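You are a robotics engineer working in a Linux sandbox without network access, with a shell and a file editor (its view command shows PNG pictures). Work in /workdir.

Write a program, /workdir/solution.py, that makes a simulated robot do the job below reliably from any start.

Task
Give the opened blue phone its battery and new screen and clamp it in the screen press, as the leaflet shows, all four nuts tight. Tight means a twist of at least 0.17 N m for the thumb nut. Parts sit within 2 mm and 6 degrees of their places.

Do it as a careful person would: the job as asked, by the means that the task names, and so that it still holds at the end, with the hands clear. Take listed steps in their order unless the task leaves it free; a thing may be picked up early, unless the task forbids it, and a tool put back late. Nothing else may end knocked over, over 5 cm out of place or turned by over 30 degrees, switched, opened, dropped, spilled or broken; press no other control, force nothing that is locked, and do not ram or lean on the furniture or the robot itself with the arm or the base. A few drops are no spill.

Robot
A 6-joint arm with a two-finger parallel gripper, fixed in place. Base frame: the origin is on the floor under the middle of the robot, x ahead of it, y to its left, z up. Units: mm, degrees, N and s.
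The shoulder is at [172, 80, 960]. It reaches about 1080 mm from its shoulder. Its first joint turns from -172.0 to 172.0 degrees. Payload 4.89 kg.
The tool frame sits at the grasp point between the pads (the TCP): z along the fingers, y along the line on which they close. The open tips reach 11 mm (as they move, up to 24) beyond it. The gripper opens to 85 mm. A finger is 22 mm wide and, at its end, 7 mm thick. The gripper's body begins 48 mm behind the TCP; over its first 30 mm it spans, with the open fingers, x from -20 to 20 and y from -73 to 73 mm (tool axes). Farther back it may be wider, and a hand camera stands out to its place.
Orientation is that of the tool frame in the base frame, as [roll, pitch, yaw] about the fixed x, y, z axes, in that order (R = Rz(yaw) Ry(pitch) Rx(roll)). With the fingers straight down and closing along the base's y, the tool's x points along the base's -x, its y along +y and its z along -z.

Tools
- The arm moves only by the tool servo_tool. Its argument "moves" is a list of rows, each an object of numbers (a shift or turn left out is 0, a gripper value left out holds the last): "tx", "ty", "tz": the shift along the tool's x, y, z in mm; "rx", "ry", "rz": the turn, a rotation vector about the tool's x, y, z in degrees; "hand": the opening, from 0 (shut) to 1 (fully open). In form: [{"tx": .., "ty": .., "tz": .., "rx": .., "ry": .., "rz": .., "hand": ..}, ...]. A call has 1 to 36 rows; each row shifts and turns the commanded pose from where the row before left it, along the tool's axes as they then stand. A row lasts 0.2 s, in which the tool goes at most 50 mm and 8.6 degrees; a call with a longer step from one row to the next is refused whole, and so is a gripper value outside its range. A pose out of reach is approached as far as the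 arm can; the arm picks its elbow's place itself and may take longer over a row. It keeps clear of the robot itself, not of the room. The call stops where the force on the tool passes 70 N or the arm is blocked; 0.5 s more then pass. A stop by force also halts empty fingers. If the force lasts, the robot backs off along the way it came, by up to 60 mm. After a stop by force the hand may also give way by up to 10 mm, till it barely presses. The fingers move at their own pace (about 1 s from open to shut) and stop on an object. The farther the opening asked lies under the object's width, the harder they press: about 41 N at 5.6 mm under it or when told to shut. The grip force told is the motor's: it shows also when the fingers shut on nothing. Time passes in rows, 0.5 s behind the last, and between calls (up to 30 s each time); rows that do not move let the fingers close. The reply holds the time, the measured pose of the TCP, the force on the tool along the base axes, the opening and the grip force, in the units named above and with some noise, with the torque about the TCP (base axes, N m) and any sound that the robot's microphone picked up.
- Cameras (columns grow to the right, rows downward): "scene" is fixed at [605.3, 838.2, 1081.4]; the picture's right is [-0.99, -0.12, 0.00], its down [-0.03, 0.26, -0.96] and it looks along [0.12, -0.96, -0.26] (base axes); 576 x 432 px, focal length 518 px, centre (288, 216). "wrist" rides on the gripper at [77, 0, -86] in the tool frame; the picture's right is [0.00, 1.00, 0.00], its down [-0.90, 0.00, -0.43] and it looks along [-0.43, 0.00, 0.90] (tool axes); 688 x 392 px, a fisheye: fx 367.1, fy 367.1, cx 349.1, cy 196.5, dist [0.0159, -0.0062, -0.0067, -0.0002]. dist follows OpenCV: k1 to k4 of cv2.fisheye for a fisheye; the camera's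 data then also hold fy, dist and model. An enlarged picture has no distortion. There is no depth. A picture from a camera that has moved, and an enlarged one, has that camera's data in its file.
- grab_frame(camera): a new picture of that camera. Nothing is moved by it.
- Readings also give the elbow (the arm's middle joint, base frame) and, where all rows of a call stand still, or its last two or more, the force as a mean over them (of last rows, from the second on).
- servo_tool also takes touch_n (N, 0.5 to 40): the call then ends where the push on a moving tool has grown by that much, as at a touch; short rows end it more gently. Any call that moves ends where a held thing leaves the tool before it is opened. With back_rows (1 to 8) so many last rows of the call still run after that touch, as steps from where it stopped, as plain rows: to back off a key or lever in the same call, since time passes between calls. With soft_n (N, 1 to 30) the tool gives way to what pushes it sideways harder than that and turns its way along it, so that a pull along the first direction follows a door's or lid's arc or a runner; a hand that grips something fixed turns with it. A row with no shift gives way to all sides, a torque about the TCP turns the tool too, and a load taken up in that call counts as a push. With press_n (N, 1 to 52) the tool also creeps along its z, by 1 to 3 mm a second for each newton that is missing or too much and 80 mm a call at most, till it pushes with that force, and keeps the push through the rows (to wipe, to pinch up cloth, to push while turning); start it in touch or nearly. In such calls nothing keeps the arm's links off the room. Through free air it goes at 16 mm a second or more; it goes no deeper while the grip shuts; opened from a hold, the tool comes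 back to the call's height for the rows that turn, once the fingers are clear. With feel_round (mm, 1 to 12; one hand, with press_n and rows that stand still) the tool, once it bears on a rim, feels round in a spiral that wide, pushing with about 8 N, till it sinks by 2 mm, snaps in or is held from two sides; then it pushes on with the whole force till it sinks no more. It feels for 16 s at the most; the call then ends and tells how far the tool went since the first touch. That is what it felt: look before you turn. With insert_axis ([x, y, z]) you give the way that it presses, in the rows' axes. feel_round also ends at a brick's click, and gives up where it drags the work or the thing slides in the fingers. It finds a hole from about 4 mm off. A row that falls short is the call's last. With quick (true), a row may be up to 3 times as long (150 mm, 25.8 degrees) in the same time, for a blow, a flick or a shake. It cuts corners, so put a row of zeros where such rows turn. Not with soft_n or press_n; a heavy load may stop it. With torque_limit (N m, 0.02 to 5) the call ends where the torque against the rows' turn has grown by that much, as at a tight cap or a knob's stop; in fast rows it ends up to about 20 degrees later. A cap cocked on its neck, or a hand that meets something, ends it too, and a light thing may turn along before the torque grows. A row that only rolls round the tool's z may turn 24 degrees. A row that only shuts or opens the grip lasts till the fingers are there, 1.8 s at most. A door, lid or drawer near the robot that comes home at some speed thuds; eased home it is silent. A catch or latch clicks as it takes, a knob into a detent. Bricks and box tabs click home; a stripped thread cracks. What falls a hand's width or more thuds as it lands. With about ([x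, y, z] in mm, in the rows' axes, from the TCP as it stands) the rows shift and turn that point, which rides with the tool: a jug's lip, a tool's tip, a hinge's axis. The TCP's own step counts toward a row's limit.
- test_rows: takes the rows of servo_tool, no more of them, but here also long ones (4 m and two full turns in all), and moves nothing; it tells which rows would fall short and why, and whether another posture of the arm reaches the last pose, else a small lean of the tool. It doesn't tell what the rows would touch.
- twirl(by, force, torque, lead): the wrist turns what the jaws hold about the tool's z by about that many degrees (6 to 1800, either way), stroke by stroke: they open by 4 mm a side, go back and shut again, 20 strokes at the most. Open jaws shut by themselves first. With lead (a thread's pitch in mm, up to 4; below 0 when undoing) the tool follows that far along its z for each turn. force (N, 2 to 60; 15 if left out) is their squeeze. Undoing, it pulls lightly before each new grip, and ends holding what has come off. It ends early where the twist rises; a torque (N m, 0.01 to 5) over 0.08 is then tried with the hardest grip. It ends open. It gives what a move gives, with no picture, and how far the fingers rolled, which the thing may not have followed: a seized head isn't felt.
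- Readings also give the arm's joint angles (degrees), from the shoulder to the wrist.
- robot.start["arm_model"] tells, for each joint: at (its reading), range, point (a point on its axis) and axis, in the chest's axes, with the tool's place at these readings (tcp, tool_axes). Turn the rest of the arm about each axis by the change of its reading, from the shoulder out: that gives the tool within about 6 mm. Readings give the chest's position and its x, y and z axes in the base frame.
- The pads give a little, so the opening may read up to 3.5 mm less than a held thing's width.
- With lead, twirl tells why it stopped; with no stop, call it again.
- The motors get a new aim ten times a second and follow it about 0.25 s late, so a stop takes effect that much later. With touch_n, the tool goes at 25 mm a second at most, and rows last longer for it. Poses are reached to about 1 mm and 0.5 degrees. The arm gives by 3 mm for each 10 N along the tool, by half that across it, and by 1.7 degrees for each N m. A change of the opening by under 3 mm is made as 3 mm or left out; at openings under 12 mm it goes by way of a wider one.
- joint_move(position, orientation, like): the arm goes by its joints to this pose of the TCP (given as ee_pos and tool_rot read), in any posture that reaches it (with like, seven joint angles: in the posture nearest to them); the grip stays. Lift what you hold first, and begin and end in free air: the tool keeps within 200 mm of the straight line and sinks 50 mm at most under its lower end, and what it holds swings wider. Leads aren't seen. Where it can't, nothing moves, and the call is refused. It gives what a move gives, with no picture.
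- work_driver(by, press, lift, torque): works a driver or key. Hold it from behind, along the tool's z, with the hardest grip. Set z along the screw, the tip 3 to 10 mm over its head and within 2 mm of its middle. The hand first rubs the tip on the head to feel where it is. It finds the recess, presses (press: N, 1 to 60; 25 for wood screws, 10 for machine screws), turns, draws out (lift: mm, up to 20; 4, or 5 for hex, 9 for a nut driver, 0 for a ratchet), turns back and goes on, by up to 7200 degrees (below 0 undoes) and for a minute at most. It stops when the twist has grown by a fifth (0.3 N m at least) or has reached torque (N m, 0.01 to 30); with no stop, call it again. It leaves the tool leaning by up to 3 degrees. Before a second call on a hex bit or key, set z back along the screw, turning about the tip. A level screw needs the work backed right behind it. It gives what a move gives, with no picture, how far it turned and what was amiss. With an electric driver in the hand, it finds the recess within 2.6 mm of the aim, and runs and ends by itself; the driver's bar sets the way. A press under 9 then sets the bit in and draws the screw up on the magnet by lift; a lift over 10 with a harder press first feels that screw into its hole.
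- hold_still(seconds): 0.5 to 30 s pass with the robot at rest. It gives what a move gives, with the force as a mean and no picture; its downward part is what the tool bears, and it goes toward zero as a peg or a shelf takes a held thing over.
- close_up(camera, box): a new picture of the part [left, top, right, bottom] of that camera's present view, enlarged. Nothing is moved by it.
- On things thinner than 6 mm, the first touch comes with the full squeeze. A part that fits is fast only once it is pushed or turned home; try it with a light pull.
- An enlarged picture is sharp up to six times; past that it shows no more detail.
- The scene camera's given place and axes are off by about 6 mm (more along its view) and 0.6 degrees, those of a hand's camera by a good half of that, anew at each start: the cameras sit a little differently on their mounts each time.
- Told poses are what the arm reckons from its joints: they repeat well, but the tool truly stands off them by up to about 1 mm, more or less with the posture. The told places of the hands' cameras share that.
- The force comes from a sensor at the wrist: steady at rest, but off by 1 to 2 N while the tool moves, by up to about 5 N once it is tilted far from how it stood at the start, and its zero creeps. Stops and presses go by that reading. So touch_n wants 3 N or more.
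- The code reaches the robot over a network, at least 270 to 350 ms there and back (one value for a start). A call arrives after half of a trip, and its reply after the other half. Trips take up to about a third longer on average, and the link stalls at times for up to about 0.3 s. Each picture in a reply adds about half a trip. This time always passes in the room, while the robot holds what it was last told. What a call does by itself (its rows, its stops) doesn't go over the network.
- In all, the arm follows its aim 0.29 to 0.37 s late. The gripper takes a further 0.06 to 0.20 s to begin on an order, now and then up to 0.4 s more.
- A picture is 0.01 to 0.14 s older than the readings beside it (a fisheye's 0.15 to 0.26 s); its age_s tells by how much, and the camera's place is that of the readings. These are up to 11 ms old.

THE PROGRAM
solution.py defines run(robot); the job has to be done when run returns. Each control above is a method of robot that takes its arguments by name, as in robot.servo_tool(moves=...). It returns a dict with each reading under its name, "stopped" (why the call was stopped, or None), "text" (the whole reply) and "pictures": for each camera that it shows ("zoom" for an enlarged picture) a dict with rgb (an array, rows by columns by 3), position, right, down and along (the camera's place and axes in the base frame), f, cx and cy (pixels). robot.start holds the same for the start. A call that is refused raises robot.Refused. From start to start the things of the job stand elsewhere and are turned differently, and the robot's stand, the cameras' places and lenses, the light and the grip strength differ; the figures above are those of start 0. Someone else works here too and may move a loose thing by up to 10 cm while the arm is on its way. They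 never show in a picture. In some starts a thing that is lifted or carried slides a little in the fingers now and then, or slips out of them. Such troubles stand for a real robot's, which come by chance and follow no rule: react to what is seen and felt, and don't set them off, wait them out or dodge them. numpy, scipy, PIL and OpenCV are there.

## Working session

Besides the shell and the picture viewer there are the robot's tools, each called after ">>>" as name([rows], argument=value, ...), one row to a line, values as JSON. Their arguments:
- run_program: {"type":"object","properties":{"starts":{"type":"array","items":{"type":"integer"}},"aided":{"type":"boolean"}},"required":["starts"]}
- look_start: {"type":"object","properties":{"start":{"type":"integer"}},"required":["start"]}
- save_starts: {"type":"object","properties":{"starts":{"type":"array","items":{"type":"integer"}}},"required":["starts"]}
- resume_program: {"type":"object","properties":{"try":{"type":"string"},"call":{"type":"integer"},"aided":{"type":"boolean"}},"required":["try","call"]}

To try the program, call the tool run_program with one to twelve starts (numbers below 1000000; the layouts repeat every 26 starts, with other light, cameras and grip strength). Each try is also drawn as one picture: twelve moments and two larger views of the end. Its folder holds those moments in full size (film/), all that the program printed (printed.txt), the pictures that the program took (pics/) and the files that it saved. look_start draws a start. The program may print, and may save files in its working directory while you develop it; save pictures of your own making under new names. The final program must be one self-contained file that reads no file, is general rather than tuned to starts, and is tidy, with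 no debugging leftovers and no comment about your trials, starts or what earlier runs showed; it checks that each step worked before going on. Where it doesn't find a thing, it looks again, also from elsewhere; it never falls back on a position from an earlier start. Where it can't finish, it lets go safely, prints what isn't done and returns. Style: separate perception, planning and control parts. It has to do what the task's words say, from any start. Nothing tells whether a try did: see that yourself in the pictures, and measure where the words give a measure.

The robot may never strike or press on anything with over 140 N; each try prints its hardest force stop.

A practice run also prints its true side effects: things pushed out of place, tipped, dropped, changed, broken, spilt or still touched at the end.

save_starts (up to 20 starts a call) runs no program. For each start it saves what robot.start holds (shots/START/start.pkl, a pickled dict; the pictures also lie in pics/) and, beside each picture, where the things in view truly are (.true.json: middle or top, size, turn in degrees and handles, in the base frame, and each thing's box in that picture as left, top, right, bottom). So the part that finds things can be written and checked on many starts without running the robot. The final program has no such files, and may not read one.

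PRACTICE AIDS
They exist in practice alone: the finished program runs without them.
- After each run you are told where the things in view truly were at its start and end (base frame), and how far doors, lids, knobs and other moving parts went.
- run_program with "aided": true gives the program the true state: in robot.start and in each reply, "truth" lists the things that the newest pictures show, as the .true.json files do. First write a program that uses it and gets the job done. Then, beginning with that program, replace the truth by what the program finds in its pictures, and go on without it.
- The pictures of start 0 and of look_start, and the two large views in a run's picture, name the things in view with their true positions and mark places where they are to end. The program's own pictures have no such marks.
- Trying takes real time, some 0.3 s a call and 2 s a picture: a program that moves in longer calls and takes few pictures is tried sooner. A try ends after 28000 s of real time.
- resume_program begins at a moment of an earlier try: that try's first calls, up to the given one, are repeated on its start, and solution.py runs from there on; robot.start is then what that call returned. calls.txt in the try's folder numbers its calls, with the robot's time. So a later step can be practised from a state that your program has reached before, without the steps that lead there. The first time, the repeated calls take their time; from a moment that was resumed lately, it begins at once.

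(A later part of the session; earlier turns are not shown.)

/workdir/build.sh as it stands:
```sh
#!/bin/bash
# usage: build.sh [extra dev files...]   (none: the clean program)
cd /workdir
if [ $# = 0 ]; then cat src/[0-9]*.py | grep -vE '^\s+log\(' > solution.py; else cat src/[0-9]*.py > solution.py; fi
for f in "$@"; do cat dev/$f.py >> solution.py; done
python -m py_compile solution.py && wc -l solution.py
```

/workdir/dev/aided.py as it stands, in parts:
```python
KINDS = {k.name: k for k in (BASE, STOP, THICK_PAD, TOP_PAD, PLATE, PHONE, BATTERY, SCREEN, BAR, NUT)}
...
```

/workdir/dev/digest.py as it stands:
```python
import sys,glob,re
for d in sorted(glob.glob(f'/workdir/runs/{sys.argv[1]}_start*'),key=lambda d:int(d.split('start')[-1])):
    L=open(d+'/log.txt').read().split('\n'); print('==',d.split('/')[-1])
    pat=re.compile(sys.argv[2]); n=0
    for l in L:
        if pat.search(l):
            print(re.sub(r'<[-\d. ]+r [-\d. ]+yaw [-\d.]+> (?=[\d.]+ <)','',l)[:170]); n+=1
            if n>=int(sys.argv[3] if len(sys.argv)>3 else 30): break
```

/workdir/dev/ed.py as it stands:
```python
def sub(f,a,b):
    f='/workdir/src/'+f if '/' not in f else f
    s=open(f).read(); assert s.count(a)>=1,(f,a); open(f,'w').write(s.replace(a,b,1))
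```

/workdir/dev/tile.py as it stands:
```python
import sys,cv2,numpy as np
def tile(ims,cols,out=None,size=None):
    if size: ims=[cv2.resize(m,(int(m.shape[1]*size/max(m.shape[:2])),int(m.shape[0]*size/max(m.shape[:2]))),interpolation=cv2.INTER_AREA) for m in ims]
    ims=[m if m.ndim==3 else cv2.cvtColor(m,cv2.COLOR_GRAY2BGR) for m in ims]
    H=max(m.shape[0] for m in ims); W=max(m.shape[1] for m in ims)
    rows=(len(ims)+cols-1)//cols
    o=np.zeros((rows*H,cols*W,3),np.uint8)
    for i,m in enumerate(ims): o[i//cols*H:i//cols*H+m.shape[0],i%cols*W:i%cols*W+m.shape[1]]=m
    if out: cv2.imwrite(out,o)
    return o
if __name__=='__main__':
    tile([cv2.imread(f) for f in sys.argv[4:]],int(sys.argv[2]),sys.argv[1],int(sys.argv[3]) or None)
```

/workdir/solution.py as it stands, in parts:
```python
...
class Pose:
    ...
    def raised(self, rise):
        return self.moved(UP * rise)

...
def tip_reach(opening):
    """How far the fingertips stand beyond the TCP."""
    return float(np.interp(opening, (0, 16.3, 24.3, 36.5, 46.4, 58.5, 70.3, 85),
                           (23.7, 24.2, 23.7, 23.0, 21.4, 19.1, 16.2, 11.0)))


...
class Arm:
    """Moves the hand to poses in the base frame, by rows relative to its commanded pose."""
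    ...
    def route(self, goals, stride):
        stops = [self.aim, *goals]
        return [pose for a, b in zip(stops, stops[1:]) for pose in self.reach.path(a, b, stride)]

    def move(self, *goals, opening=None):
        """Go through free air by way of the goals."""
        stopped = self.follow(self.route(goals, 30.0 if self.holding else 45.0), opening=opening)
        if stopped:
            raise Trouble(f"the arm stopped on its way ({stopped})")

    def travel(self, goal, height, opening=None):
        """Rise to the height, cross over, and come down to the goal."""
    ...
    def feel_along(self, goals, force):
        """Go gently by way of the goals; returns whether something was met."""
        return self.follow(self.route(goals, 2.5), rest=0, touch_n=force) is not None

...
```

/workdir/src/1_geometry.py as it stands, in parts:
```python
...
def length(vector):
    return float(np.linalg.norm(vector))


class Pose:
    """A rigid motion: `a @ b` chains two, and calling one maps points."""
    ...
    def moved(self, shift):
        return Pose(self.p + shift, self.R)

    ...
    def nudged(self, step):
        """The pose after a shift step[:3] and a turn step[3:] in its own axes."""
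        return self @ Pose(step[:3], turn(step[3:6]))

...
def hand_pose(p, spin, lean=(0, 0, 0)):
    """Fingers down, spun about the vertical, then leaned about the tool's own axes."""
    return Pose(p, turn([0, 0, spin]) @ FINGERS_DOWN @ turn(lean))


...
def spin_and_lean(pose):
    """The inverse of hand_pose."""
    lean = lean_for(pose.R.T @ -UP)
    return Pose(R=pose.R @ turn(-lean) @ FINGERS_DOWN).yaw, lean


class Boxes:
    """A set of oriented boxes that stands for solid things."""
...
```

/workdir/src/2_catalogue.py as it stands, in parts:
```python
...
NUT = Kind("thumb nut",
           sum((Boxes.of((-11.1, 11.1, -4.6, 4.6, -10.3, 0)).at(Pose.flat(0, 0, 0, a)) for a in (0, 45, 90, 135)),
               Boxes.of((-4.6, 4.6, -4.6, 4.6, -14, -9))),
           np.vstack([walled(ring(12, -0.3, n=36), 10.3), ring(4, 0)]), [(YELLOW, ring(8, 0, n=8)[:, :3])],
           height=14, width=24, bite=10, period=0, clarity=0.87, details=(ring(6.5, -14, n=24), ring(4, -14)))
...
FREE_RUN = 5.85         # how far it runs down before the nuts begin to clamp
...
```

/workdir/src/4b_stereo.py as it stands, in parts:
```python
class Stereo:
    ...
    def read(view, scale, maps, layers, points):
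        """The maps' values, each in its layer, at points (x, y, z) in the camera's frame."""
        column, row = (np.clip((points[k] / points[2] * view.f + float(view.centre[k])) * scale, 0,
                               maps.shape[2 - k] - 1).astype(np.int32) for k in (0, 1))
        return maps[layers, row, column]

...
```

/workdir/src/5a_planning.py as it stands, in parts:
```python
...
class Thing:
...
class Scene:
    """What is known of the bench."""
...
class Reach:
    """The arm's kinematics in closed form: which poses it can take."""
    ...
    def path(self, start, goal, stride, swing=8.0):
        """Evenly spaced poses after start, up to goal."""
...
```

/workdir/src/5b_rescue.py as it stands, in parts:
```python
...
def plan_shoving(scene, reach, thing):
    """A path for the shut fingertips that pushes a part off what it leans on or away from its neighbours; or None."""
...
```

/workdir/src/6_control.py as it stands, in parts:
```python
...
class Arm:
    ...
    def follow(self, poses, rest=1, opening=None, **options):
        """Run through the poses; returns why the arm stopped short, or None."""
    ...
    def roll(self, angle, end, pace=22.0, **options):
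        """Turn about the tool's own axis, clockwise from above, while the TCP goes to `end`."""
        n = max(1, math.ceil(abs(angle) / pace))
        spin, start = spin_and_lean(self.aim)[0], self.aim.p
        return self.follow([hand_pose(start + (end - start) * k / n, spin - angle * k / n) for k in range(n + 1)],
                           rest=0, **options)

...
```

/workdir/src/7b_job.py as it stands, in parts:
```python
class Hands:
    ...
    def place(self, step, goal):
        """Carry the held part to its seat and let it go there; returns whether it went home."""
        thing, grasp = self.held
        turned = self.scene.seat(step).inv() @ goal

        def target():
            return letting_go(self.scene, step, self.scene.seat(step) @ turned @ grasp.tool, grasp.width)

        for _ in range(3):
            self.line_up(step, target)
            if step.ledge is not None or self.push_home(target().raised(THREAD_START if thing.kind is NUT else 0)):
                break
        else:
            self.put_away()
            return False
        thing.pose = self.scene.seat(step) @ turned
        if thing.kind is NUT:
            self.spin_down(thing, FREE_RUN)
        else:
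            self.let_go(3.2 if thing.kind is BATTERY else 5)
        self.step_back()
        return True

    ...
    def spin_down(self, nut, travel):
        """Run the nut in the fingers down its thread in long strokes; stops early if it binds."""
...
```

```bash
cd /workdir; grep -B8 -A3 "refused" runs/024_start47/log.txt | cut -c1-250; grep -B3 -A2 "torque grew" runs/023_start26/log.txt | cut -c1-250 | head -50; grep -h "stroke" runs/026_start*/log.txt | cut -c1-60,130-250 | grep -i "stopped" | head -50
```

```text
[692s] v77 see thumb nut <761.53 -212.51 836.35 r 6.1 1.5 yaw 29.04> 0.82 <0.09 -1.11 -1.14 r 6.4 0.0 yaw 0.00>
[692s] v77 see press base <792.42 -256.71 756.14 r -0.0 -0.0 yaw -90.68> 0.72 <-0.09 0.23 -0.01 r 0.0 0.0 yaw 0.05>
[694s] v78 see thumb nut <760.51 -211.98 827.74 r -0.1 -0.1 yaw 29.04> 0.81 <0.06 -0.06 -0.01 r -0.0 0.0 yaw -0.00>
[694s] v78 see press base <792.03 -257.06 756.15 r -0.0 -0.0 yaw -90.79> 0.64 <0.36 -0.39 0.01 r 0.0 0.0 yaw -0.11>
[698s]   ! stopped in row 4: the force on the tool changed by as much as was asked; the commanded pose now lies on the row's line, as far along as the tool got
[698s] caught <-0.30 0.18 -3.49 r 0.1 -0.1 yaw 0.20> [ 0.4 -0.9 -1. ]
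[703s]   ! stopped in row 2: the force on the tool changed by as much as was asked; the commanded pose now lies on the row's line, as far along as the tool got
[703s] down <0.33 0.35 -0.95 r -0.1 -0.1 yaw -0.30> [ 0.9  1.1 -0.1]
[703s] TROUBLE Trouble('a move was refused: row 1 steps farther than a row can; nothing moved')
[724s] stock [('thumb nut', 0.85, array([ 946., -361.,  757.])), ('thumb nut', 0.72, array([ 832., -581.,  757.])), ('thumb nut', 0.56, array([ 807., -174.,  757.]))]
[733s] searched [(0.9, <953.57 -362.38 750.48 r 0.6 -0.0 yaw 0.07>), (0.85, <760.83 -210.24 818.33 r 0.0 0.0 yaw 0.00>), (0.81, <761.58 -208.97 816.47 r 1.2 -1.4 yaw -0.02>), (0.77, <944.88 -361.42 757.91 r 1.0 2.9 yaw 0.02>), (0.61, <931.30 -360.41 
[733s] stock [('thumb nut', 0.9, array([ 954., -362.,  750.])), ('thumb nut', 0.85, array([ 761., -210.,  818.])), ('thumb nut', 0.72, array([ 832., -581.,  757.]))]
[1106s] turned 34.8 False -0.02 0.06 [-0.8  0.5  0. ] 34.7
[1117s] turned 34.7 False 0.01 0.07 [ 1.  -0.8  0.8] 35.2
[1122s] v96 see press base <817.26 -50.48 756.28 r -0.0 -0.0 yaw -94.56> 0.98 <0.14 0.16 0.08 r 0.0 0.0 yaw 0.04>
[1132s]   ! stopped in row 3: the torque grew by the amount asked; the commanded pose is now the measured one
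[1132s] turned 4.5 True 0.0 -0.06 [-0.4 -0.8  1.6] 34.7
[1141s]   ! stopped in row 3: the torque grew by the amount asked; the commanded pose is now the measured one
[1141s] turned 9.6 True 0.0 -0.18 [-0.5  0.   0.4] 35.0
[1152s]   ! stopped in row 5: the torque grew by the amount asked; the commanded pose is now the measured one
[1152s] turned 20.5 True 0.0 -0.14 [0.  0.3 1. ] 34.7
[1162s]   ! stopped in row 4: the torque grew by the amount asked; the commanded pose is now the measured one
[1162s] turned 13.7 True -0.01 -0.19 [ 1.6 -0.7  1. ] 34.5
[1168s] v97 see press base <817.11 -50.36 756.29 r -0.0 -0.0 yaw -94.60> 0.98 <-0.10 -0.16 0.01 r 0.0 0.0 yaw -0.03>
[1176s]   ! stopped in row 2: the torque grew by the amount asked; the commanded pose is now the measured one
[1176s] turned 1.8 True -0.03 -0.22 [ 0.8 -0.1  0.2] 34.6
[1186s]   ! stopped in row 3: the torque grew by the amount asked; the commanded pose is now the measured one
[1186s] turned 8.4 True 0.0 -0.15 [ 0.7  0.7 -0.1] 34.8
[1196s]   ! stopped in row 3: the torque grew by the amount asked; the commanded pose is now the measured one
[1196s] turned 4.7 True -0.02 -0.2 [1.7 0.4 1. ] 33.9
[1206s]   ! stopped in row 2: the torque grew by the amount asked; the commanded pose is now the measured one
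[1206s] turned 2.2 True 0.01 -0.18 [ 1.1 -0.5 -0.1] 35.0
The phone is clamped in the press.
[1511s] stroke 330.13 stopped in row 11: the torque grew by  0. ] -0.02 [0.09 0.14 0.55]
[1659s] stroke 168.2 stopped in row 8: the torque grew by th -0.9] -0.02 [-0.89 -0.11  0.17]
[1815s] stroke 165.39 stopped in row 3: the torque grew by t2  0. ] -0.01 [-0.45  0.52  0.46]
[1912s] stroke 330.05 stopped in row 15: the torque grew by .1  0.1] -0.02 [0.12 0.09 0.87]
[1944s] stroke 159.29 stopped in row 3: the torque grew by t3 -0.1] 0.02 [ 0.46 -0.51  0.44]
[2068s] stroke 130.91 stopped in row 6: the torque grew by t  -0.5] 0.02 [-0.23  0.23  0.85]
[2140s] stroke 329.95 stopped in row 12: the torque grew by .2 -0.6] 0.08 [-0.44  0.13  0.17]
[2182s] stroke 325.19 stopped in row 7: the torque grew by t0.6] 0.05 [-0.    0.13  0.6 ]
[2308s] stroke 329.9 stopped in row 14: the torque grew by t1 -0.9] 0.1 [0.24 0.67 0.85]
[2380s] stroke 330.11 stopped in row 6: the torque grew by t  -0.4] 0.1 [-0.38 -0.53 -0.37]
[2463s] stroke 329.95 stopped in row 12: the torque grew by .1  0. ] 0.03 [-0.16  0.68 -0.2 ]
[2532s] stroke 163.58 stopped in row 3: the torque grew by t1  0. ] 0.04 [-0.09  0.16  0.45]
[2611s] stroke 330.05 stopped in row 4: the torque grew by t7  0.8] 0.03 [0.31 0.28 0.95]
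[2115s] stroke 166.66 stopped in row 3: the torque grew by t7  0.1] -0.01 [-0.14 -0.3   0.46]
[2158s] stroke 324.96 stopped in row 13: the torque grew by .3  0. ] -0.02 [0.12 0.28 0.2 ]
[2245s] stroke 324.95 stopped in row 9: the torque grew by t6 -0.6] 0.03 [-0.28 -0.08  0.3 ]
[2330s] stroke 324.8 stopped in row 4: the torque grew by th -0.2] 0.02 [0.1  0.27 0.8 ]
[2418s] stroke 324.86 stopped in row 3: the torque grew by t9 -0.2] -0.01 [0.08 0.01 0.9 ]
[2507s] stroke 325.06 stopped in row 13: the torque grew by .9 -0.8] 0.05 [ 0.4  -0.75  0.3 ]
[2594s] stroke 325.11 stopped in row 3: the torque grew by t9 -0.6] -0.01 [-0.17  0.03  0.8 ]
[2627s] stroke 161.63 stopped in row 4: the torque grew by t9 -0.6] -0.02 [ 0.04 -0.24  0.35]
[2696s] stroke 330.0 stopped in row 11: the torque grew by t5 -0.9] 0.01 [ 0.18  0.32 -0.06]
[2754s] stroke 160.66 stopped in row 3: the torque grew by t  -1.3] 0.0 [ 0.17 -0.3   0.45]
[2834s] stroke 329.98 stopped in row 5: the torque grew by t3 -0.6] 0.02 [0.36 0.13 1.15]
[2904s] stroke 168.01 stopped in row 3: the torque grew by t1 -1.1] 0.04 [-0.34  0.01  0.47]
[2946s] stroke 325.09 stopped in row 4: the torque grew by t6 -1.1] -0.01 [ 0.28 -0.07  0.8 ]
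[3032s] stroke 325.16 stopped in row 3: the torque grew by t7 -0.1] -0.02 [ 0.36 -0.04  0.9 ]
[3130s] stroke 330.18 stopped in row 4: the torque grew by t7 -0.6] -0.02 [ 0.37 -0.18 -0.88]
[3216s] stroke 324.87 stopped in row 4: the torque grew by t   0.6] 0.0 [0.38 0.16 1.2 ]
[3302s] stroke 324.95 stopped in row 7: the torque grew by t8  0. ] 0.07 [-0.12 -0.18  0.7 ]
[3387s] stroke 324.99 stopped in row 3: the torque grew by t2  0.1] 0.06 [-0.13 -0.39  0.9 ]
[1819s] stroke 297.99 stopped in row 14: the torque grew by .9  0.1] 0.0 [ 0.29  0.03 -0.55]
[1855s] stroke 168.4 stopped in row 6: the torque grew by th.6] 0.05 [0.1  0.16 0.27]
[1313s] stroke 170.96 stopped in row 7: the torque grew by t2 -0.3] -0.02 [ 0.32 -0.    0.27]
[1357s] stroke 324.96 stopped in row 5: the torque grew by t  -0.1] -0.03 [ 0.05 -0.13  0.7 ]
[1443s] stroke 325.06 stopped in row 9: the torque grew by t1 -0.2] -0.04 [ 0.84 -0.09  0.8 ]
[1670s] stroke 150.67 stopped in row 4: the torque grew by t4 -1.1] 0.01 [ 0.17 -0.06  0.32]
[1726s] stroke 330.04 stopped in row 10: the torque grew by .2  1.1] 0.03 [0.54 0.47 0.92]
[1847s] stroke 330.0 stopped in row 3: the torque grew by th -1.1] -0.02 [0.62 0.04 2.15]
[1901s] stroke 330.03 stopped in row 4: the torque grew by t3  0.4] 0.01 [0.46 0.12 0.47]
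[1943s] stroke 324.79 stopped in row 14: the torque grew by .2  0.7] 0.0 [0.44 0.07 0.1 ]
[2065s] stroke 329.93 stopped in row 8: the torque grew by t5  0.2] -0.02 [-0.56  0.13  0.79]
[1860s] stroke 165.24 stopped in row 3: the torque grew by t1 -0.5] -0.01 [ 0.09 -0.1   0.46]
[1929s] stroke 329.93 stopped in row 5: the torque grew by t2  0.1] 0.01 [ 0.41 -0.51  1.44]
[2113s] stroke 163.91 stopped in row 4: the torque grew by t6 -0.8] -0.02 [ 0.48 -0.27  0.36]
[2157s] stroke 325.07 stopped in row 4: the torque grew by t4  0.6] 0.02 [0.18 0.5  0.8 ]
[2313s] stroke 329.99 stopped in row 3: the torque grew by t6  0.5] 0.01 [-0.03  0.08  1.07]
[2517s] stroke 157.1 stopped in row 4: the torque grew by th  0.3] 0.01 [ 0.3  -0.29  0.34]
[2624s] stroke 329.97 stopped in row 10: the torque grew by .   0.4] -0.01 [-0.78  0.27  0.09]
[2045s] stroke 162.59 stopped in row 3: the torque grew by t4  1. ] -0.01 [0.53 0.27 0.45]
```

```bash
cd /workdir; python - <<'E'
import sys; sys.path.insert(0,'dev')
from ed import sub
sub('src/6_control.py','''        spin, start = spin_and_lean(self.aim)[0], self.aim.p
        return self.follow([hand_pose(start + (end - start) * k / n, spin - angle * k / n) for k in range(n + 1)],
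                           rest=0, **options)''','''        return self.follow([self.aim.moved((end - self.aim.p) * share).nudged((0, 0, 0, 0, 0, angle * share))
                            for share in np.arange(1, n + 1) / n], rest=0, **options)''')
sub('src/7b_job.py','''        if thing.kind is NUT:
            self.spin_down(thing, FREE_RUN)
        else:''','''        if thing.kind is NUT and length(spin_and_lean(self.arm.aim)[1]) < 1.5:
            self.spin_down(thing, FREE_RUN)
        else:''')
E
grep -A14 "INJECT 4" runs/026_start18/log.txt | cut -c1-260; ls runs/026_start18 | tr '\n' ' ' | cut -c1-1500; cat dev/debug.py
```

```text
[963s] INJECT 4 press plate 13 [ 900.1 -112.2  843.7]
[963s] TROUBLE Trouble('the part slipped out of the fingers')
[984s] stock [('clamp bar', 0.98, array([ 695., -296.,  753.])), ('clamp bar', 0.98, array([ 826., -348.,  753.])), ('thumb nut', 0.92, array([ 767., -276.,  757.])), ('thumb nut', 0.87, array([826.,  -9., 757.])), ('thumb nut', 0.83, array([ 982., -297.,  757
[1008s] located press plate [901.23 -19.31 762.59] 35 [(0.97, <901.45 -19.04 750.59 r -0.0 -0.0 yaw -90.12>, 0), (0.97, <901.45 -19.04 750.59 r -0.0 -0.0 yaw -90.12>, 0)]
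[1008s]   views 107-109 best 1.09 at [901.45 -19.04 746.94] 0 truth ([901.0, -19.0, 746.0], 180, 'err 0')
[1008s]   planned 109 False 5.0
[1008s] TROUBLE Trouble('there is no way to take the press plate')
[1041s] stock [('clamp bar', 1.0, array([ 826., -348.,  753.])), ('clamp bar', 0.98, array([ 695., -296.,  753.])), ('thumb nut', 0.91, array([ 767., -276.,  757.])), ('thumb nut', 0.9, array([825.,  -9., 757.])), ('thumb nut', 0.87, array([1047.,  -34.,  757.
[1066s] located press plate [901.11 -19.16 762.59] 35 [(0.98, <901.37 -19.06 750.59 r 0.0 0.0 yaw 89.91>, 0), (0.98, <901.37 -19.06 750.59 r -0.0 -0.0 yaw -90.09>, 0)]
[1066s]   views 115-117 best 1.10 at [901.37 -19.06 746.94] 0 truth ([901.0, -19.0, 746.0], 180, 'err 0')
[1066s]   planned 117 False 5.16
[1066s] TROUBLE Trouble('there is no way to take the press plate')
[1099s] stock [('clamp bar', 0.98, array([ 695., -296.,  753.])), ('clamp bar', 0.98, array([ 826., -348.,  753.])), ('thumb nut', 0.89, array([ 767., -276.,  757.])), ('thumb nut', 0.87, array([825.,  -9., 757.])), ('thumb nut', 0.84, array([1047.,  -34.,  75
[1122s] located press plate [901.22 -18.95 762.59] 35 [(0.99, <901.38 -19.14 750.59 r 0.0 0.0 yaw 89.87>, 0), (0.99, <901.38 -19.14 750.59 r -0.0 -0.0 yaw -90.13>, 0)]
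[1122s]   views 123-125 best 1.11 at [901.38 -19.14 746.94] 0 truth ([901.0, -19.0, 746.0], 180, 'err 0')
calls.txt film film.png fits.pkl loc019.pkl loc022.pkl loc025.pkl loc028.pkl loc031.pkl loc045.pkl loc048.pkl loc051.pkl loc054.pkl loc095.pkl loc107.pkl loc115.pkl loc123.pkl loc131.pkl loc139.pkl loc147.pkl loc155.pkl loc163.pkl loc171.pkl loc179.pkl loc187.pkl loc195.pkl loc203.pkl loc211.pkl loc219.pkl loc227.pkl loc235.pkl log.txt pics plan024.pkl plan027.pkl plan030.pkl plan050.pkl plan053.pkl plan109.pkl plan117.pkl plan125.pkl plan133.pkl plan141.pkl plan149.pkl plan157.pkl plan165.pkl plan173.pkl plan181.pkl plan189.pkl plan197.pkl plan205.pkl plan213.pkl plan221.pkl plan229.pkl plan237.pkl printed.txt solution.py start.pkl v001.jpg v001.pkl v002.jpg v002.pkl v003.jpg v003.pkl v004.jpg v004.pkl v005.jpg v005.pkl v006.pkl v007.jpg v007.pkl v008.jpg v008.pkl v009.jpg v009.pkl v010.jpg v010.pkl v011.jpg v011.pkl v012.jpg v012.pkl v013.jpg v013.pkl v014.jpg v014.pkl v015.jpg v015.pkl v016.jpg v016.pkl v017.jpg v017.pkl v018.jpg v018.pkl v019.pkl v020.pkl v021.pkl v022.pkl v023.pkl v024.pkl v025.pkl v026.pkl v027.pkl v028.pkl v029.pkl v030.pkl v031.pkl v032.pkl v033.pkl v034.jpg v034.pkl v035.jpg v035.pkl v036.jpg v036.pkl v037.jpg v037.pkl v038.jpg v038.pkl v039.jpg v039.pkl v040.jpg v040.pkl v041.jpg v041.pkl v042.jpg v042.pkl v043.jpg v043.pkl v044.jpg v044.pkl v045.pkl v046.pkl v047.pkl v048.pkl v049.pkl v050.pkl v051.pkl v052.pkl v053.pkl v054.pkl v055.pkl v056.pkl v057.jpg v057.pkl v058.jpg v058.pkl v059.jpg v059.pkl v060.jpg v060.pkl v061.jpg v061.pkl v062.jpg v062

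import pickle, time
np.set_printoptions(suppress=True, precision=2, linewidth=200)
Pose.__repr__ = lambda s: f"<{s.p[0]:.2f} {s.p[1]:.2f} {s.p[2]:.2f} r {turn_of(s.R)[0]:.1f} {turn_of(s.R)[1]:.1f} yaw {s.yaw:.2f}>"
DBG = dict(n=0, arm=None, fits=[])
def log(*a):
    print(f"[{DBG.get('clock', 0):.0f}s]" if DBG['arm'] else '', *[round(float(x), 2) if isinstance(x, (float, np.floating)) else x for x in a], flush=True)
_init = Arm.__init__
def _arm_init(self, robot): _init(self, robot); DBG['arm'] = self
Arm.__init__ = _arm_init
_look = Eye.look
def _eye_look(self, *a, **k):
    v = _look(self, *a, **k); DBG['n'] += 1; v.n = DBG['n']; v.canvas = v.rgb[:, :, ::-1].copy()
    pickle.dump(dict(jpg=cv2.imencode('.jpg', v.canvas, [1, 97])[1], f=v.f, cx=v.centre[0], cy=v.centre[1], dist=v.dist, tool=(v.tool.p, v.tool.R), mount=(v.mount.p, v.mount.R), opening=v.opening), open(f'v{v.n:03d}.pkl', 'wb'))
    return v
Eye.look = _eye_look
_fit = fit
def fit(view, kind, pose, others, *a, **k):
    p, q = _fit(view, kind, pose, others, *a, **k)
    if hasattr(view, 'n'):
        col = (255, 0, 255) if kind is BASE else (0, 255, 0) if q > .4 else (0, 0, 255)
        for u in view.project(p(visible_edges(view, kind, p, others)[:, :3])): cv2.circle(view.canvas, tuple(np.rint(u * 16).astype(int)), 14, col, -1, cv2.LINE_AA, 4)
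        cv2.putText(view.canvas, str(view.n), (5, 22), 0, .7, (0, 255, 255), 2)
        cv2.imwrite(f'v{view.n:03d}.jpg', view.canvas)
        pickle.dump((view.n, kind.name, (pose.p, pose.R), (others.centres, others.axes, others.halves), a, k, (p.p, p.R), q), open('fits.pkl', 'ab'))
        DBG['last'] = view.n
    return p, q
_log = log
def log(*a): _log(*(((f"v{DBG.get('last')}",) if a[0] == 'see' else ()) + a))
import sys
sys.stdout = open('log.txt', 'w')
_run = run
def run(robot):
    pickle.dump({k: v for k, v in robot.start.items()}, open('start.pkl', 'wb')); t0 = time.time()
    try: _run(robot); DBG['arm'] and log('END real', time.time() - t0, 'cpu', time.process_time(), 'at', time.strftime('%H:%M:%S'))
    except Exception:
        import traceback; traceback.print_exc(file=sys.stdout); sys.stdout.flush(); print('CRASH', traceback.format_exc()[-300:], file=sys.stderr)
_note = Arm.note
def _arm_note(self, reply):
    r = _note(self, reply); DBG['clock'] = reply.get('clock', 0)
    known = ('clock', 'ee_pos', 'tool_rot', 'contact_force', 'mean force', 'ft_torque', 'grip_width', 'gripper_force', 'joint', 'elbow', 'chest', 'truth', 'fingers rolled', 'strokes')
    extra = [l for l in reply.get('text', '').split('\n') if l.strip() and not l.startswith(known)]
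    if extra and DBG['arm']: log('  !', ' | '.join(extra)[:300])
    return r
Arm.note = _arm_note
_jinit = Job.__init__
def _job_init(self, robot): _jinit(self, robot); DBG['job'] = self
Job.__init__ = _job_init
_eview = Eye.view
def _eye_view(self, picture):
    return _eview(self, picture)
class _Spy:
    def __init__(self, robot): self._r = robot
    def __getattr__(self, name):
        a = getattr(self._r, name)
        if name not in ('close_up', 'grab_frame'): return a
        def call(**k):
            r = a(**k); DBG['truth'] = r.get('truth'); return r
        return call
_init2 = Arm.__init__
def _arm_init2(self, robot): _init2(self, _Spy(robot))
Arm.__init__ = _arm_init2
_locate = Lookout.locate
def _lk_locate(self, kind, point, radius, thing=None):
    n0 = DBG['n']; r = _locate(self, kind, point, radius, thing); sc = self.scene
    T = [t for t in DBG.get('truth') or [] if t['name'] == kind.name]
    best = r[0][2](kind.centre)
    t = min(T, key=lambda t: length(np.array(t['centre']) - best), default=None)
    log(f"  views {n0 + 1}-{DBG['n']} best {r[0][0]:.2f} at", best, round(r[0][2].tilt), 'truth', t and (t['centre'], t['tilt'], f"err {length((np.array(t['centre']) - best)[:2]):.0f}"))
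    pickle.dump(dict(views=(n0 + 1, DBG['n']), kind=kind.name, point=point, radius=radius, mat=sc.mat, truth=DBG.get('truth'), guess=thing and (thing.pose.p, thing.pose.R),
                     found=[(s, p.p, p.R) for s, _, p in r], scene=dump_scene(sc, thing)), open(f'loc{n0 + 1:03d}.pkl', 'wb'))
    return r
Lookout.locate = _lk_locate
def dump_scene(sc, thing=None):
    b = lambda B: (B.centres, B.axes, B.halves)
    return dict(things=[(t.kind.name, t.pose.p, t.pose.R, t.fitted, t.score, t.steady, t is thing) for t in sc.things], outline=sc.outline, board=b(sc.board), taken=b(sc.taken), tried=[(p.p, p.R) for p in sc.tried])
_plan_rescue = plan_rescue
def plan_rescue(scene, reach, thing):
    pickle.dump(dump_scene(scene, thing), open(f"plan{DBG['n']:03d}.pkl", 'wb')); t0 = time.process_time()
    r = _plan_rescue(scene, reach, thing); log('  planned', DBG['n'], r is not None, time.process_time() - t0); return r
```

```bash
cd /workdir; cat dev/lab.py dev/show.py; cat dev/restest.py | head -40; python dev/show.py 026_start18 3 500 107-109
```

```text
import sys,json,pickle,time,os,glob; os.chdir('/tmp'); _out=sys.stdout; sys.path.insert(0,'/workdir/dev')
exec(compile(''.join(open(f).read() for f in sorted(glob.glob('/workdir/src/[0-9]*.py'))),'all','exec'))
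exec(open('/workdir/dev/aided.py').read().split('def aided_stock')[0])
from tile import tile
np.set_printoptions(suppress=True, precision=2, linewidth=200)
Pose.__repr__ = lambda s: f"<{s.p[0]:.2f} {s.p[1]:.2f} {s.p[2]:.2f} r {turn_of(s.R)[0]:.1f} {turn_of(s.R)[1]:.1f} yaw {s.yaw:.2f}>"
def log(*a): pass
def load_view(run,n):
    d=pickle.load(open(f'/workdir/runs/{run}/v{n:03d}.pkl','rb'))
    return View(dict(rgb=cv2.imdecode(d['jpg'],1)[:,:,::-1],f=d['f'],cx=d['cx'],cy=d['cy'],dist=d['dist']),Pose(*d['tool']),d['opening'],Pose(*d['mount']))
def load_fits(run):
    f=open(f'/workdir/runs/{run}/fits.pkl','rb'); o=[]
    while True:
        try: n,k,p,b,a,kw,r,q=pickle.load(f); o.append((n,KINDS[k],Pose(*p),Boxes(*b),a,kw,Pose(*r),q))
        except EOFError: return o
def load_survey(f):
    d=pickle.load(open(f,'rb')); v=View(d['pic'],Pose(*d['tool']),d['opening'],Pose(*d['mount'])); v.truth=d['truth']; v.base=Pose(*d['base']) if 'base' in d else None; return v
def draw(view,items,scale=1):
    c=cv2.resize(view.rgb[:,:,::-1].copy(),None,fx=scale,fy=scale)
    for kind,p,col in items:
        for u in view.project(p(visible_edges(view,kind,p,NOTHING)[:,:3])): cv2.circle(c,tuple(np.rint(((u+.5)*scale-.5)*16).astype(int)),12,col,-1,cv2.LINE_AA,4)
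    return c
def load_drop(f):
    d=pickle.load(open(f,'rb')); d['name']=f.split('start')[-1].replace('/drop',':')[:-4]
    d['views']=[View(dict(rgb=cv2.imdecode(v['jpg'],1)[:,:,::-1],f=v['f'],cx=v['cx'],cy=v['cy'],dist=v['dist']),Pose(*v['tool']),v['opening'],Pose(*v['mount'])) for v in d['views']]
    d['k']=KINDS[d['kind']]; d['things']=[Thing(KINDS[n],Pose(p,R),f) for n,p,R,f in d['things']]
    seen=[]
    for t in d['truth']:
        if t['name']==d['kind'] and not any(t['centre']==u['centre'] for u in seen): seen.append(t)
    d['true']=sorted(seen,key=lambda t:length(np.array(t['centre'][:2])-d['spot'][:2]))
    return d
DROPS=sorted(glob.glob('/workdir/runs/025_start*/drop*.pkl'))
def crop(view,point,half,items=(),size=260):
    u=view.project(np.array([point],float))[0]; s=view.f/length(view.camera.p-point)*half; k=size/(2*s)
    c=cv2.warpAffine(view.rgb[:,:,::-1].copy(),np.array([[k,0,size/2-k*u[0]],[0,k,size/2-k*u[1]]]),(size,size),flags=cv2.INTER_CUBIC)
    for kind,p,col in items:
        for w in view.project(p(visible_edges(view,kind,p,NOTHING)[:,:3])): cv2.circle(c,tuple(np.rint(((w-u)*k+size/2)*16).astype(int)),12,col,-1,cv2.LINE_AA,4)
    return c
import sys,glob,cv2; sys.path.insert(0,'/workdir/dev')
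from tile import tile
d=sorted(glob.glob(f'/workdir/runs/{sys.argv[1]}'))[-1]; cols=int(sys.argv[2]); size=int(sys.argv[3])
ns=[]
for a in sys.argv[4:]:
    ns+=list(range(int(a.split('-')[0]),int(a.split('-')[-1])+1))
import pickle,os
def get(n):
    f=f'{d}/v{n:03d}.jpg'
    return cv2.imread(f) if os.path.exists(f) else cv2.imdecode(pickle.load(open(f[:-3]+'pkl','rb'))['jpg'],1)
tile([get(n) for n in ns],cols,'/tmp/a.png',size or None)
exec(open('/workdir/dev/lab.py').read())
import multiprocessing as mp
def found(f):
    c=f[:-4]+'.found'
    d=load_drop(f); k=d['k']
    known=[t for t in d['things'] if not (t.kind is NUT and t.pose.p[2]>d['mat']+70)]
    if not os.path.exists(c):
        S=Stereo(d['views'],k,np.r_[d['spot'][:2],d['mat']+20],d['mat'],sum((t.solid for t in known),NOTHING))
        q,p=S.sightings(110)[0]; pickle.dump((q,p.p,p.R),open(c,'wb'))
    q,p,R=pickle.load(open(c,'rb'))
    start=pickle.load(open(os.path.dirname(f)+'/start.pkl','rb'))
    first=load_drop(sorted(glob.glob(os.path.dirname(f)+'/drop*.pkl'))[0])
    sc=Scene(known[0].pose); sc.lay_out([Thing(KINDS[n],Pose(*a)) for n,a in FIRST(f)]); sc.things=known; sc.base=known[0]
    th=Thing(k,tidied(k,Pose(p,R),d['mat'])); sc.things.append(th)
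    return d,q,sc,Reach(start),th
import re
def FIRST(f):
    l=[l for l in open(os.path.dirname(f)+'/log.txt') if ' stock ' in l][0]
    return [(n,(np.array(eval(p)),np.eye(3))) for n,p in re.findall(r"\('([a-z ]+)', [\d.]+, array\((\[.*?\])\)",l)]
def one(f):
    d,q,sc,reach,th=found(f); t0=time.time(); out=f"{d['name']:6s} {th.kind.name:13s} q {q:.2f} tilt {th.pose.tilt:4.0f} z {th.middle[2]-sc.mat:4.0f}"
    if q<.55 or th.pose.level: return None
    for n in range(4):
        w=plan_rescue(sc,reach,th)
        if not w:
            w=plan_shoving(sc,reach,th)
            out+=f' SHOVE {(w[0][1].p-w[0][0].p).round()} tips {w[0][0].p[2]-tip_reach(0)-sc.mat:.1f}' if w else ' NONE <<<'; break
        g,end,rest=w; a=g.arrival(th.pose); held=end@g.tool.inv()
        out+=f" | w {g.width:.0f} b {g.bite} s {g.slack} c {g.cost:.0f} lean {spin_and_lean(a)[1][:2].round()}>{spin_and_lean(end)[1][:2].round()} off {math.degrees(math.acos(min(1,held.R[2]@rest.R[2]))):.0f} fall {th.kind.solid.at(held).bottom-sc.mat:.0f} -> {rest.tilt:.0f}"
        th.pose=tidied(th.kind,rest,sc.mat)
        if th.pose.level: break
    return out+f' t {time.time()-t0:.0f}'
if __name__=='__main__':
    fs=[f for f in DROPS if len(sys.argv)<2 or any(a in pickle.load(open(f,'rb'))['kind'] for a in sys.argv[1:])]
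    cv2.setNumThreads(1)
    with mp.Pool(2) as P:
        for s in P.imap(one,fs):
            if s: print(s,flush=True)
```

View /tmp/a.png

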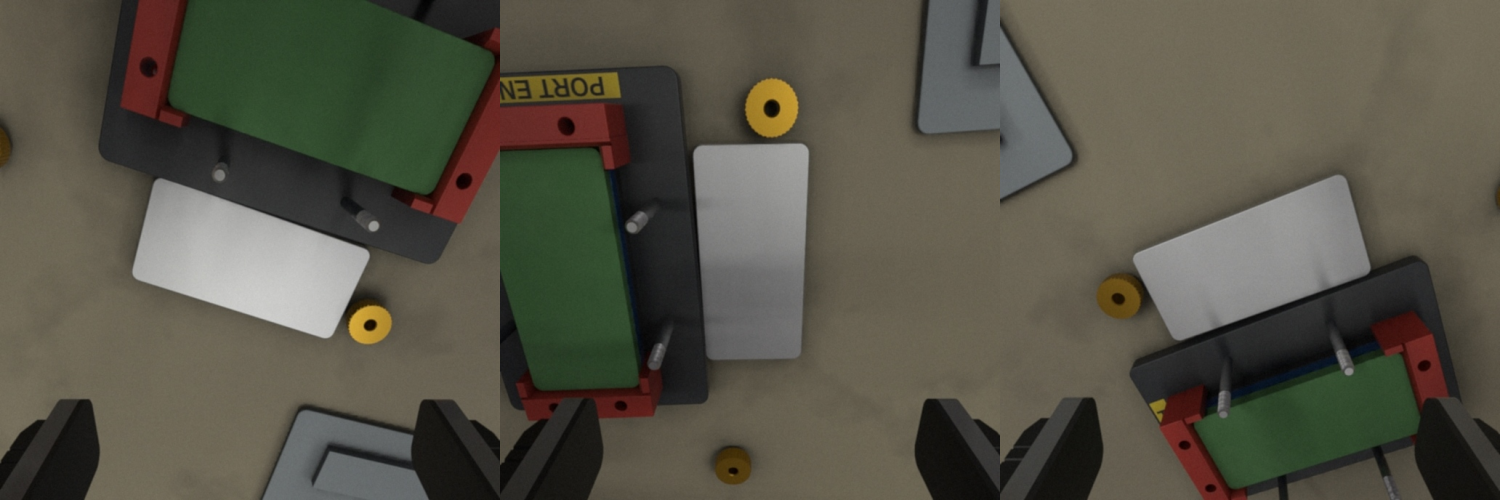

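```bash
cd /workdir; cat >> dev/lab.py <<'E'
def load_scene(run, d):
    if not isinstance(d, dict): d=pickle.load(open(f'/workdir/runs/{run}/{d}.pkl','rb'))
    things=[Thing(KINDS[n],Pose(p,R),f,s,st) for n,p,R,f,s,st,_ in d['things']]
    sc=Scene(things[0].pose); sc.things=things; sc.base=things[0]; sc.outline=d['outline']; sc.board=Boxes(*d['board']); sc.taken=Boxes(*d['taken']); sc.tried=[Pose(*p) for p in d['tried']]
    th=next((t for t,x in zip(things,d['things']) if x[-1]),None)
    return sc,Reach(pickle.load(open(f'/workdir/runs/{run}/start.pkl','rb'))),th
E
cat > /tmp/t1.py <<'E'
exec(open('/workdir/dev/lab.py').read())
sc,reach,th=load_scene('026_start18','plan109')
for t in sc.things: print(t.kind.name,t.pose,t.fitted)
print(plan_shoving(sc,reach,th))
sc.things=[t for t in sc.things if t.fitted or t is th]
print(plan_shoving(sc,reach,th))
E
python /tmp/t1.py; grep -n " 9[6-9][0-9]\.[0-9] s\| 100[0-9]\.[0-9] s" runs/026_start18/calls.txt | tail -8; python dev/digest.py 026 'TROUBLE|INJECT|plan rescue|plan shove|plan hook' 70 | cut -c1-130 | grep -v "slipped out\|does not run" | awk '/start4$/,/start8$/' ;  python dev/digest.py 026 'TROUBLE|INJECT|plan rescue|plan shove|plan hook' 70 | cut -c1-130 | grep -v "slipped out\|does not run" | awk '/start22$/,0'
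```

```text
press base <899.84 -111.56 756.65 r 0.0 0.0 yaw -88.73> True
end stop <830.64 -113.31 786.65 r 0.0 0.0 yaw 0.93> True
thick pad <900.24 -111.46 764.65 r 0.0 0.0 yaw 91.15> True
flat battery <891.28 -111.77 770.65 r 0.0 0.0 yaw -88.45> True
top pad <900.96 -111.47 781.65 r 0.0 0.0 yaw 91.12> True
new screen <901.31 -111.89 773.65 r 0.0 0.0 yaw -88.91> True
end stop <969.59 -110.01 786.65 r -0.0 -0.0 yaw -178.90> True
opened phone <900.91 -111.75 772.65 r 0.0 0.0 yaw -88.59> True
clamp bar <694.97 -296.24 752.59 r 0.0 0.0 yaw 142.17> False
clamp bar <825.95 -347.92 752.59 r 0.0 0.0 yaw 2.10> False
thumb nut <767.20 -276.37 756.59 r 0.0 0.0 yaw 0.00> False
thumb nut <825.77 -9.15 756.59 r 0.0 0.0 yaw 0.00> False
thumb nut <982.03 -296.90 756.59 r 0.0 0.0 yaw 0.00> False
thumb nut <1047.06 -33.61 756.59 r 0.0 0.0 yaw 0.00> False
press plate <901.45 -19.04 750.59 r -0.0 -0.0 yaw -90.12> False
None
([<824.62 -17.91 767.15 r 109.6 142.8 yaw 105.00>, <863.25 -7.56 767.15 r 109.6 142.8 yaw 105.00>], <940.09 -8.68 750.59 r -0.0 -0.0 yaw -90.12>)
380:380 983.8 s servo_tool
381:381 984.1 s grab_frame
382:382 997.8 s servo_tool
383:383 998.1 s close_up
384:384 1002.6 s servo_tool
385:385 1003.0 s close_up
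386:386 1007.5 s servo_tool
387:387 1007.9 s close_up
== 026_start4
[342s] plan rescue opened phone w 8.0 bite 16 slack 8 (-6.429788942251934, array([-26.1,   0. ,   0. ])) (-30.000000000000025, arr
[452s] INJECT 1 flat battery 13 [644.  111.7 843.4]
[527s] plan rescue flat battery w 36.0 bite 7.5 slack 8 (107.98334189603007, array([-1.9, -8. ,  0. ])) (0.0, array([ 0.  ,  5.42,
[603s] INJECT 2 flat battery 3 [694.4  23.8 843.6]
[675s] INJECT 3 flat battery 5 [675.3 -32.  844.1]
[838s] INJECT 4 top pad 4 [613.8   6.6 843.7]
[1030s] INJECT 5 press plate 12 [655.2 -58.2 845.2]
[1129s] INJECT 6 clamp bar 12 [623.9 -53.2 845.4]
[1237s] INJECT 7 clamp bar 10 [687.6 -63.7 844.4]
[1302s] plan rescue clamp bar w 16.0 bite 10 slack 8 (83.57103687697098, array([  1.74, -23.99,   0.  ])) (-30.00000000000003, arr
[1549s] INJECT 8 thumb nut 3 [ 726.1 -141.   850.9]
[1892s] INJECT 9 thumb nut 7 [616.  -96.1 850.4]
== 026_start6
[98s] TROUBLE Trouble('the end stop is no longer under the hand')
[181s] INJECT 1 end stop 12 [ 919.8 -137.5  856.8]
[263s] plan rescue end stop w 70.0 bite 16 slack 6 (-24.425545400088588, array([-13.63, -23.56,   0.  ])) (180.0, array([ 0., 45.,
[325s] plan rescue end stop w 70.0 bite 16 slack 8 (0.09548740924236902, array([  0.03, -40.  ,   0.  ])) (89.99999999999999, arra
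[473s] INJECT 2 thick pad 6 [ 869.1 -117.6  843.6]
[533s] plan rescue thick pad w 58.0 bite 7.5 slack 8 (15.582582325687515, array([10.39,  7.91, -0.  ])) (0.0, array([ 0.  ,  4.99,
[557s] INJECT 3 thick pad 5 [920.1 -67.2 891. ]
[636s] plan rescue thick pad w 58.0 bite 5.5 slack 8 (-172.80460715055688, array([-12.44,   0.  ,   0.  ])) (0.0, array([ 0.  ,  1
[794s] INJECT 4 flat battery 27 [ 859.9 -138.5  843.7]
[1020s] plan rescue flat battery w 66.0 bite 5.5 slack 6 (-64.00422673934062, array([-0.1,  8. ,  0. ])) (0.0, array([  0., -38., 
[1071s] plan rescue flat battery w 36.0 bite 2.8 slack 8 (-90.43289594947893, array([ -0.14, -40.  ,   0.  ])) (-90.00000000000001
[1195s] INJECT 5 new screen 27 [ 849.7 -138.5  844.5]
[1340s] INJECT 6 press plate 14 [ 850.5 -138.3  843.7]
[1384s] plan shove press plate [<938.26 -44.28 766.89 r 109.6 -142.8 yaw -105.00>, <899.62 -33.93 766.89 r 109.6 -142.8 yaw -105.0
[1458s] plan rescue press plate w 58.0 bite 2 slack 6 (-1.180397666245693, array([0., 0., 0.])) (0.0, array([0., 0., 0.])) <800.08
[1486s] TROUBLE Trouble('the press plate is not between the fingers')
[1530s] plan rescue press plate w 58.0 bite 2 slack 6 (178.4947063144128, array([0., 0., 0.])) (0.0, array([0., 0., 0.])) <800.09 
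[1558s] TROUBLE Trouble('the press plate is not between the fingers')
[1607s] plan shove press plate [<752.21 -58.94 766.89 r 109.6 142.8 yaw 105.00>, <790.85 -48.58 766.89 r 109.6 142.8 yaw 105.00>]
[1709s] plan hook <1001.20 -255.67 771.88 r 18.8 163.0 yaw 166.81> (-13.185780482730308, array([  0., -16.,   0.])) <962.37 -201.3
[1861s] plan hook <1038.97 -401.95 768.74 r 158.0 -20.0 yaw -14.41> (165.58913119858133, array([ 0., 48., -0.])) <990.01 -439.47 7
[1932s] plan hook <971.64 -406.07 771.79 r 171.0 -24.8 yaw -16.51> (163.48779952516688, array([ 0., 24., -0.])) <926.80 -456.08 75
[2104s] plan rescue thumb nut w 24.0 bite 10 slack 8 (89.89556525274322, array([-0.22,  8.  ,  0.  ])) (-30.000000000000036, array
[2178s] INJECT 7 thumb nut 6 [ 814.  -152.1  847. ]
[2383s] INJECT 8 thumb nut 5 [ 801.6 -193.5  852.2]
== 026_start8
== 026_start22
[108s] INJECT 1 end stop 7 [ 847.2 -223.1  857.1]
[192s] plan rescue end stop w 16.0 bite 16 slack 8 (151.51653800391327, array([-7.7, -0. ,  0. ])) (-30.00000000000003, array([ 0.
[313s] INJECT 2 end stop 4 [ 895.7 -364.5  851. ]
[396s] INJECT 3 end stop 2 [ 944.1 -385.9  852.1]
[463s] plan hook <989.47 -359.67 781.21 r 172.3 -20.0 yaw -13.25> (166.75395827499074, array([ 0., 24., -0.])) <964.59 -406.37 772
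[551s] plan hook <950.88 -328.92 780.88 r 32.9 169.0 yaw 157.94> (-22.059796492846417, array([ 0., -8.,  0.])) <909.24 -357.16 772
[823s] INJECT 4 new screen 6 [766.3  17.8 844.2]
[873s] plan shove new screen [<643.17 146.79 779.30 r 90.0 -155.9 yaw -120.00>, <695.13 116.79 779.30 r 90.0 -155.9 yaw -120.00>]
[951s] plan shove new screen [<656.46 109.79 771.80 r 109.6 -142.8 yaw -105.00>, <724.07 91.67 771.80 r 109.6 -142.8 yaw -105.00>]
[1026s] plan rescue new screen w 54.0 bite 2 slack 8 (159.83750372954225, array([ 5.17,  0.  , -0.  ])) (-30.000000000000036, arra
[1171s] INJECT 5 top pad 8 [ 829.3 -105.   844.2]
[1240s] plan rescue top pad w 8.0 bite 16 slack 8 (8.59272024089072, array([-32.53,  -0.  ,   0.  ])) (-30.000000000000025, array(
[1438s] INJECT 6 clamp bar 6 [ 871.7 -130.2  845.7]
[1561s] INJECT 7 clamp bar 2 [ 837.6 -372.8  844.5]
[1792s] INJECT 8 thumb nut 6 [775.8 -80.3 851.5]
[2341s] INJECT 9 thumb nut 8 [ 798.5 -150.2  850.9]
[2382s] plan rescue thumb nut w 24.0 bite 5.5 slack 8 (-10.002423196676226, array([ -0.01, -24.  ,   0.  ])) (29.999999999999993, 
[2435s] plan rescue thumb nut w 24.0 bite 10 slack 8 (30.426520229039365, array([  0., -16.,   0.])) (29.999999999999993, array([ 
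== 026_start24
[105s] INJECT 1 end stop 7 [ 781.7 -276.2  856.5]
[189s] plan rescue end stop w 70.0 bite 16 slack 8 (84.71741292603873, array([ -0.05, -32.  ,   0.  ])) (-120.00000000000001, arra
[344s] INJECT 2 end stop 15 [ 906.8 -185.9  857.5]
[426s] plan rescue end stop w 70.0 bite 16 slack 8 (26.999176010087123, array([  0.14, -32.  ,   0.  ])) (-120.00000000000004, arr
[664s] plan rescue thick pad w 58.0 bite 10 slack 8 (0.35746905472078644, array([ -0.69, -24.  ,   0.  ])) (-30.000000000000036, a
[690s] INJECT 3 thick pad 12 [ 633.9 -237.9  890.1]
[770s] INJECT 4 thick pad 8 [ 835.9 -187.1  841.9]
[851s] plan rescue thick pad w 58.0 bite 7.5 slack 8 (-38.95205306114121, array([-7.64, -7.95,  0.  ])) (-30.00000000000003, array
[962s] INJECT 5 opened phone 17 [ 846.7 -137.9  843.8]
[1044s] plan rescue opened phone w 58.0 bite 10 slack 8 (-101.36184945371315, array([-25.21,  -7.48,   0.  ])) (0.0, array([ 0.  ,
[1201s] plan rescue opened phone w 58.0 bite 10 slack 8 (-166.57051508253912, array([ 0.76,  8.  , -0.  ])) (0.0, array([ 0.  , -5
[1226s] INJECT 6 opened phone 18 [857.5 -77.7 890.4]
[1306s] plan rescue opened phone w 8.0 bite 16 slack 6 (31.314097690294112, array([-40.68, -26.74,   0.  ])) (-59.99999999999999, 
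[1422s] INJECT 7 flat battery 13 [ 827.6 -190.3  843.4]
[1476s] plan rescue flat battery w 66.0 bite 7.5 slack 8 (-87.68476622124457, array([  0.05, -16.  ,   0.  ])) (0.0, array([ 0.  ,
[1587s] INJECT 8 new screen 2 [717.1  -8.8 843.3]
[1763s] INJECT 9 press plate 13 [ 837. -189.  843.]
[2870s] plan rescue thumb nut w 24.0 bite 10 slack 8 (89.88554952207458, array([ 0.58,  8.  , -0.  ])) (-90.00000000000001, array(
```

```bash
cd /workdir; ls dev; python - <<'E'
import pickle
s=pickle.load(open('runs/026_start18/start.pkl','rb'))
open('dev/dragtest.py','w').write(f'''
MODEL = {s['arm_model']!r}; CHEST = {s['chest position']!r}
def log(*a): pass
def run(robot):
    np.set_printoptions(suppress=True, precision=1)
    robot.start['arm_model'] = MODEL; robot.start['chest position'] = CHEST
    arm = Arm(robot); mat = 742.6
    def truth():
        arm.travel(hand_pose([890, -20, 900], 0), 900, 85)
        r = robot.grab_frame(camera='wrist'); t = [t for t in r['truth'] if t['name'] == 'press plate'][0]
        print(t['centre'], t.get('turn'), t['tilt']); return np.array(t['centre'])
    c = truth()
    for force, way, spin in ((5, [0, 30, 0], 0), (10, [0, 30, 0], 0), (6, [30, 0, 0], 0), (15, [30, 0, 0], 90)):
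        top = hand_pose([c[0], c[1] + 10, mat + 8 + tip_reach(0)], spin)
        arm.travel(top.raised(12), 900, 0)
        arm.feel_along([top.raised(-6)], 4); print('touch', arm.pose.p - top.p, arm.force)
        here = arm.aim
        arm.follow([here] * 3 + arm.route([here.moved(way)], 5.0), press_n=force); print('dragged', force, arm.pose.p - top.p, arm.force)
        arm.aim = arm.pose
        arm.move(arm.aim.raised(30))
        c = truth()
''')
E
./build.sh dragtest; tail -3 solution.py
```

```text
aided.py
arm.py
base.py
const0.py
debug.py
dettest.py
digest.py
drops.py
ed.py
geo.py
inject.py
lab.py
layouts.py
loctest.py
meas.py
names.py
opts.py
plantest.py
restest.py
resume.py
show.py
stocktest.py
tile.py
vis.py
x_nut.py
x_nut2.py
x_tight.py
2229 solution.py
        arm.aim = arm.pose
        arm.move(arm.aim.raised(30))
        c = truth()
```

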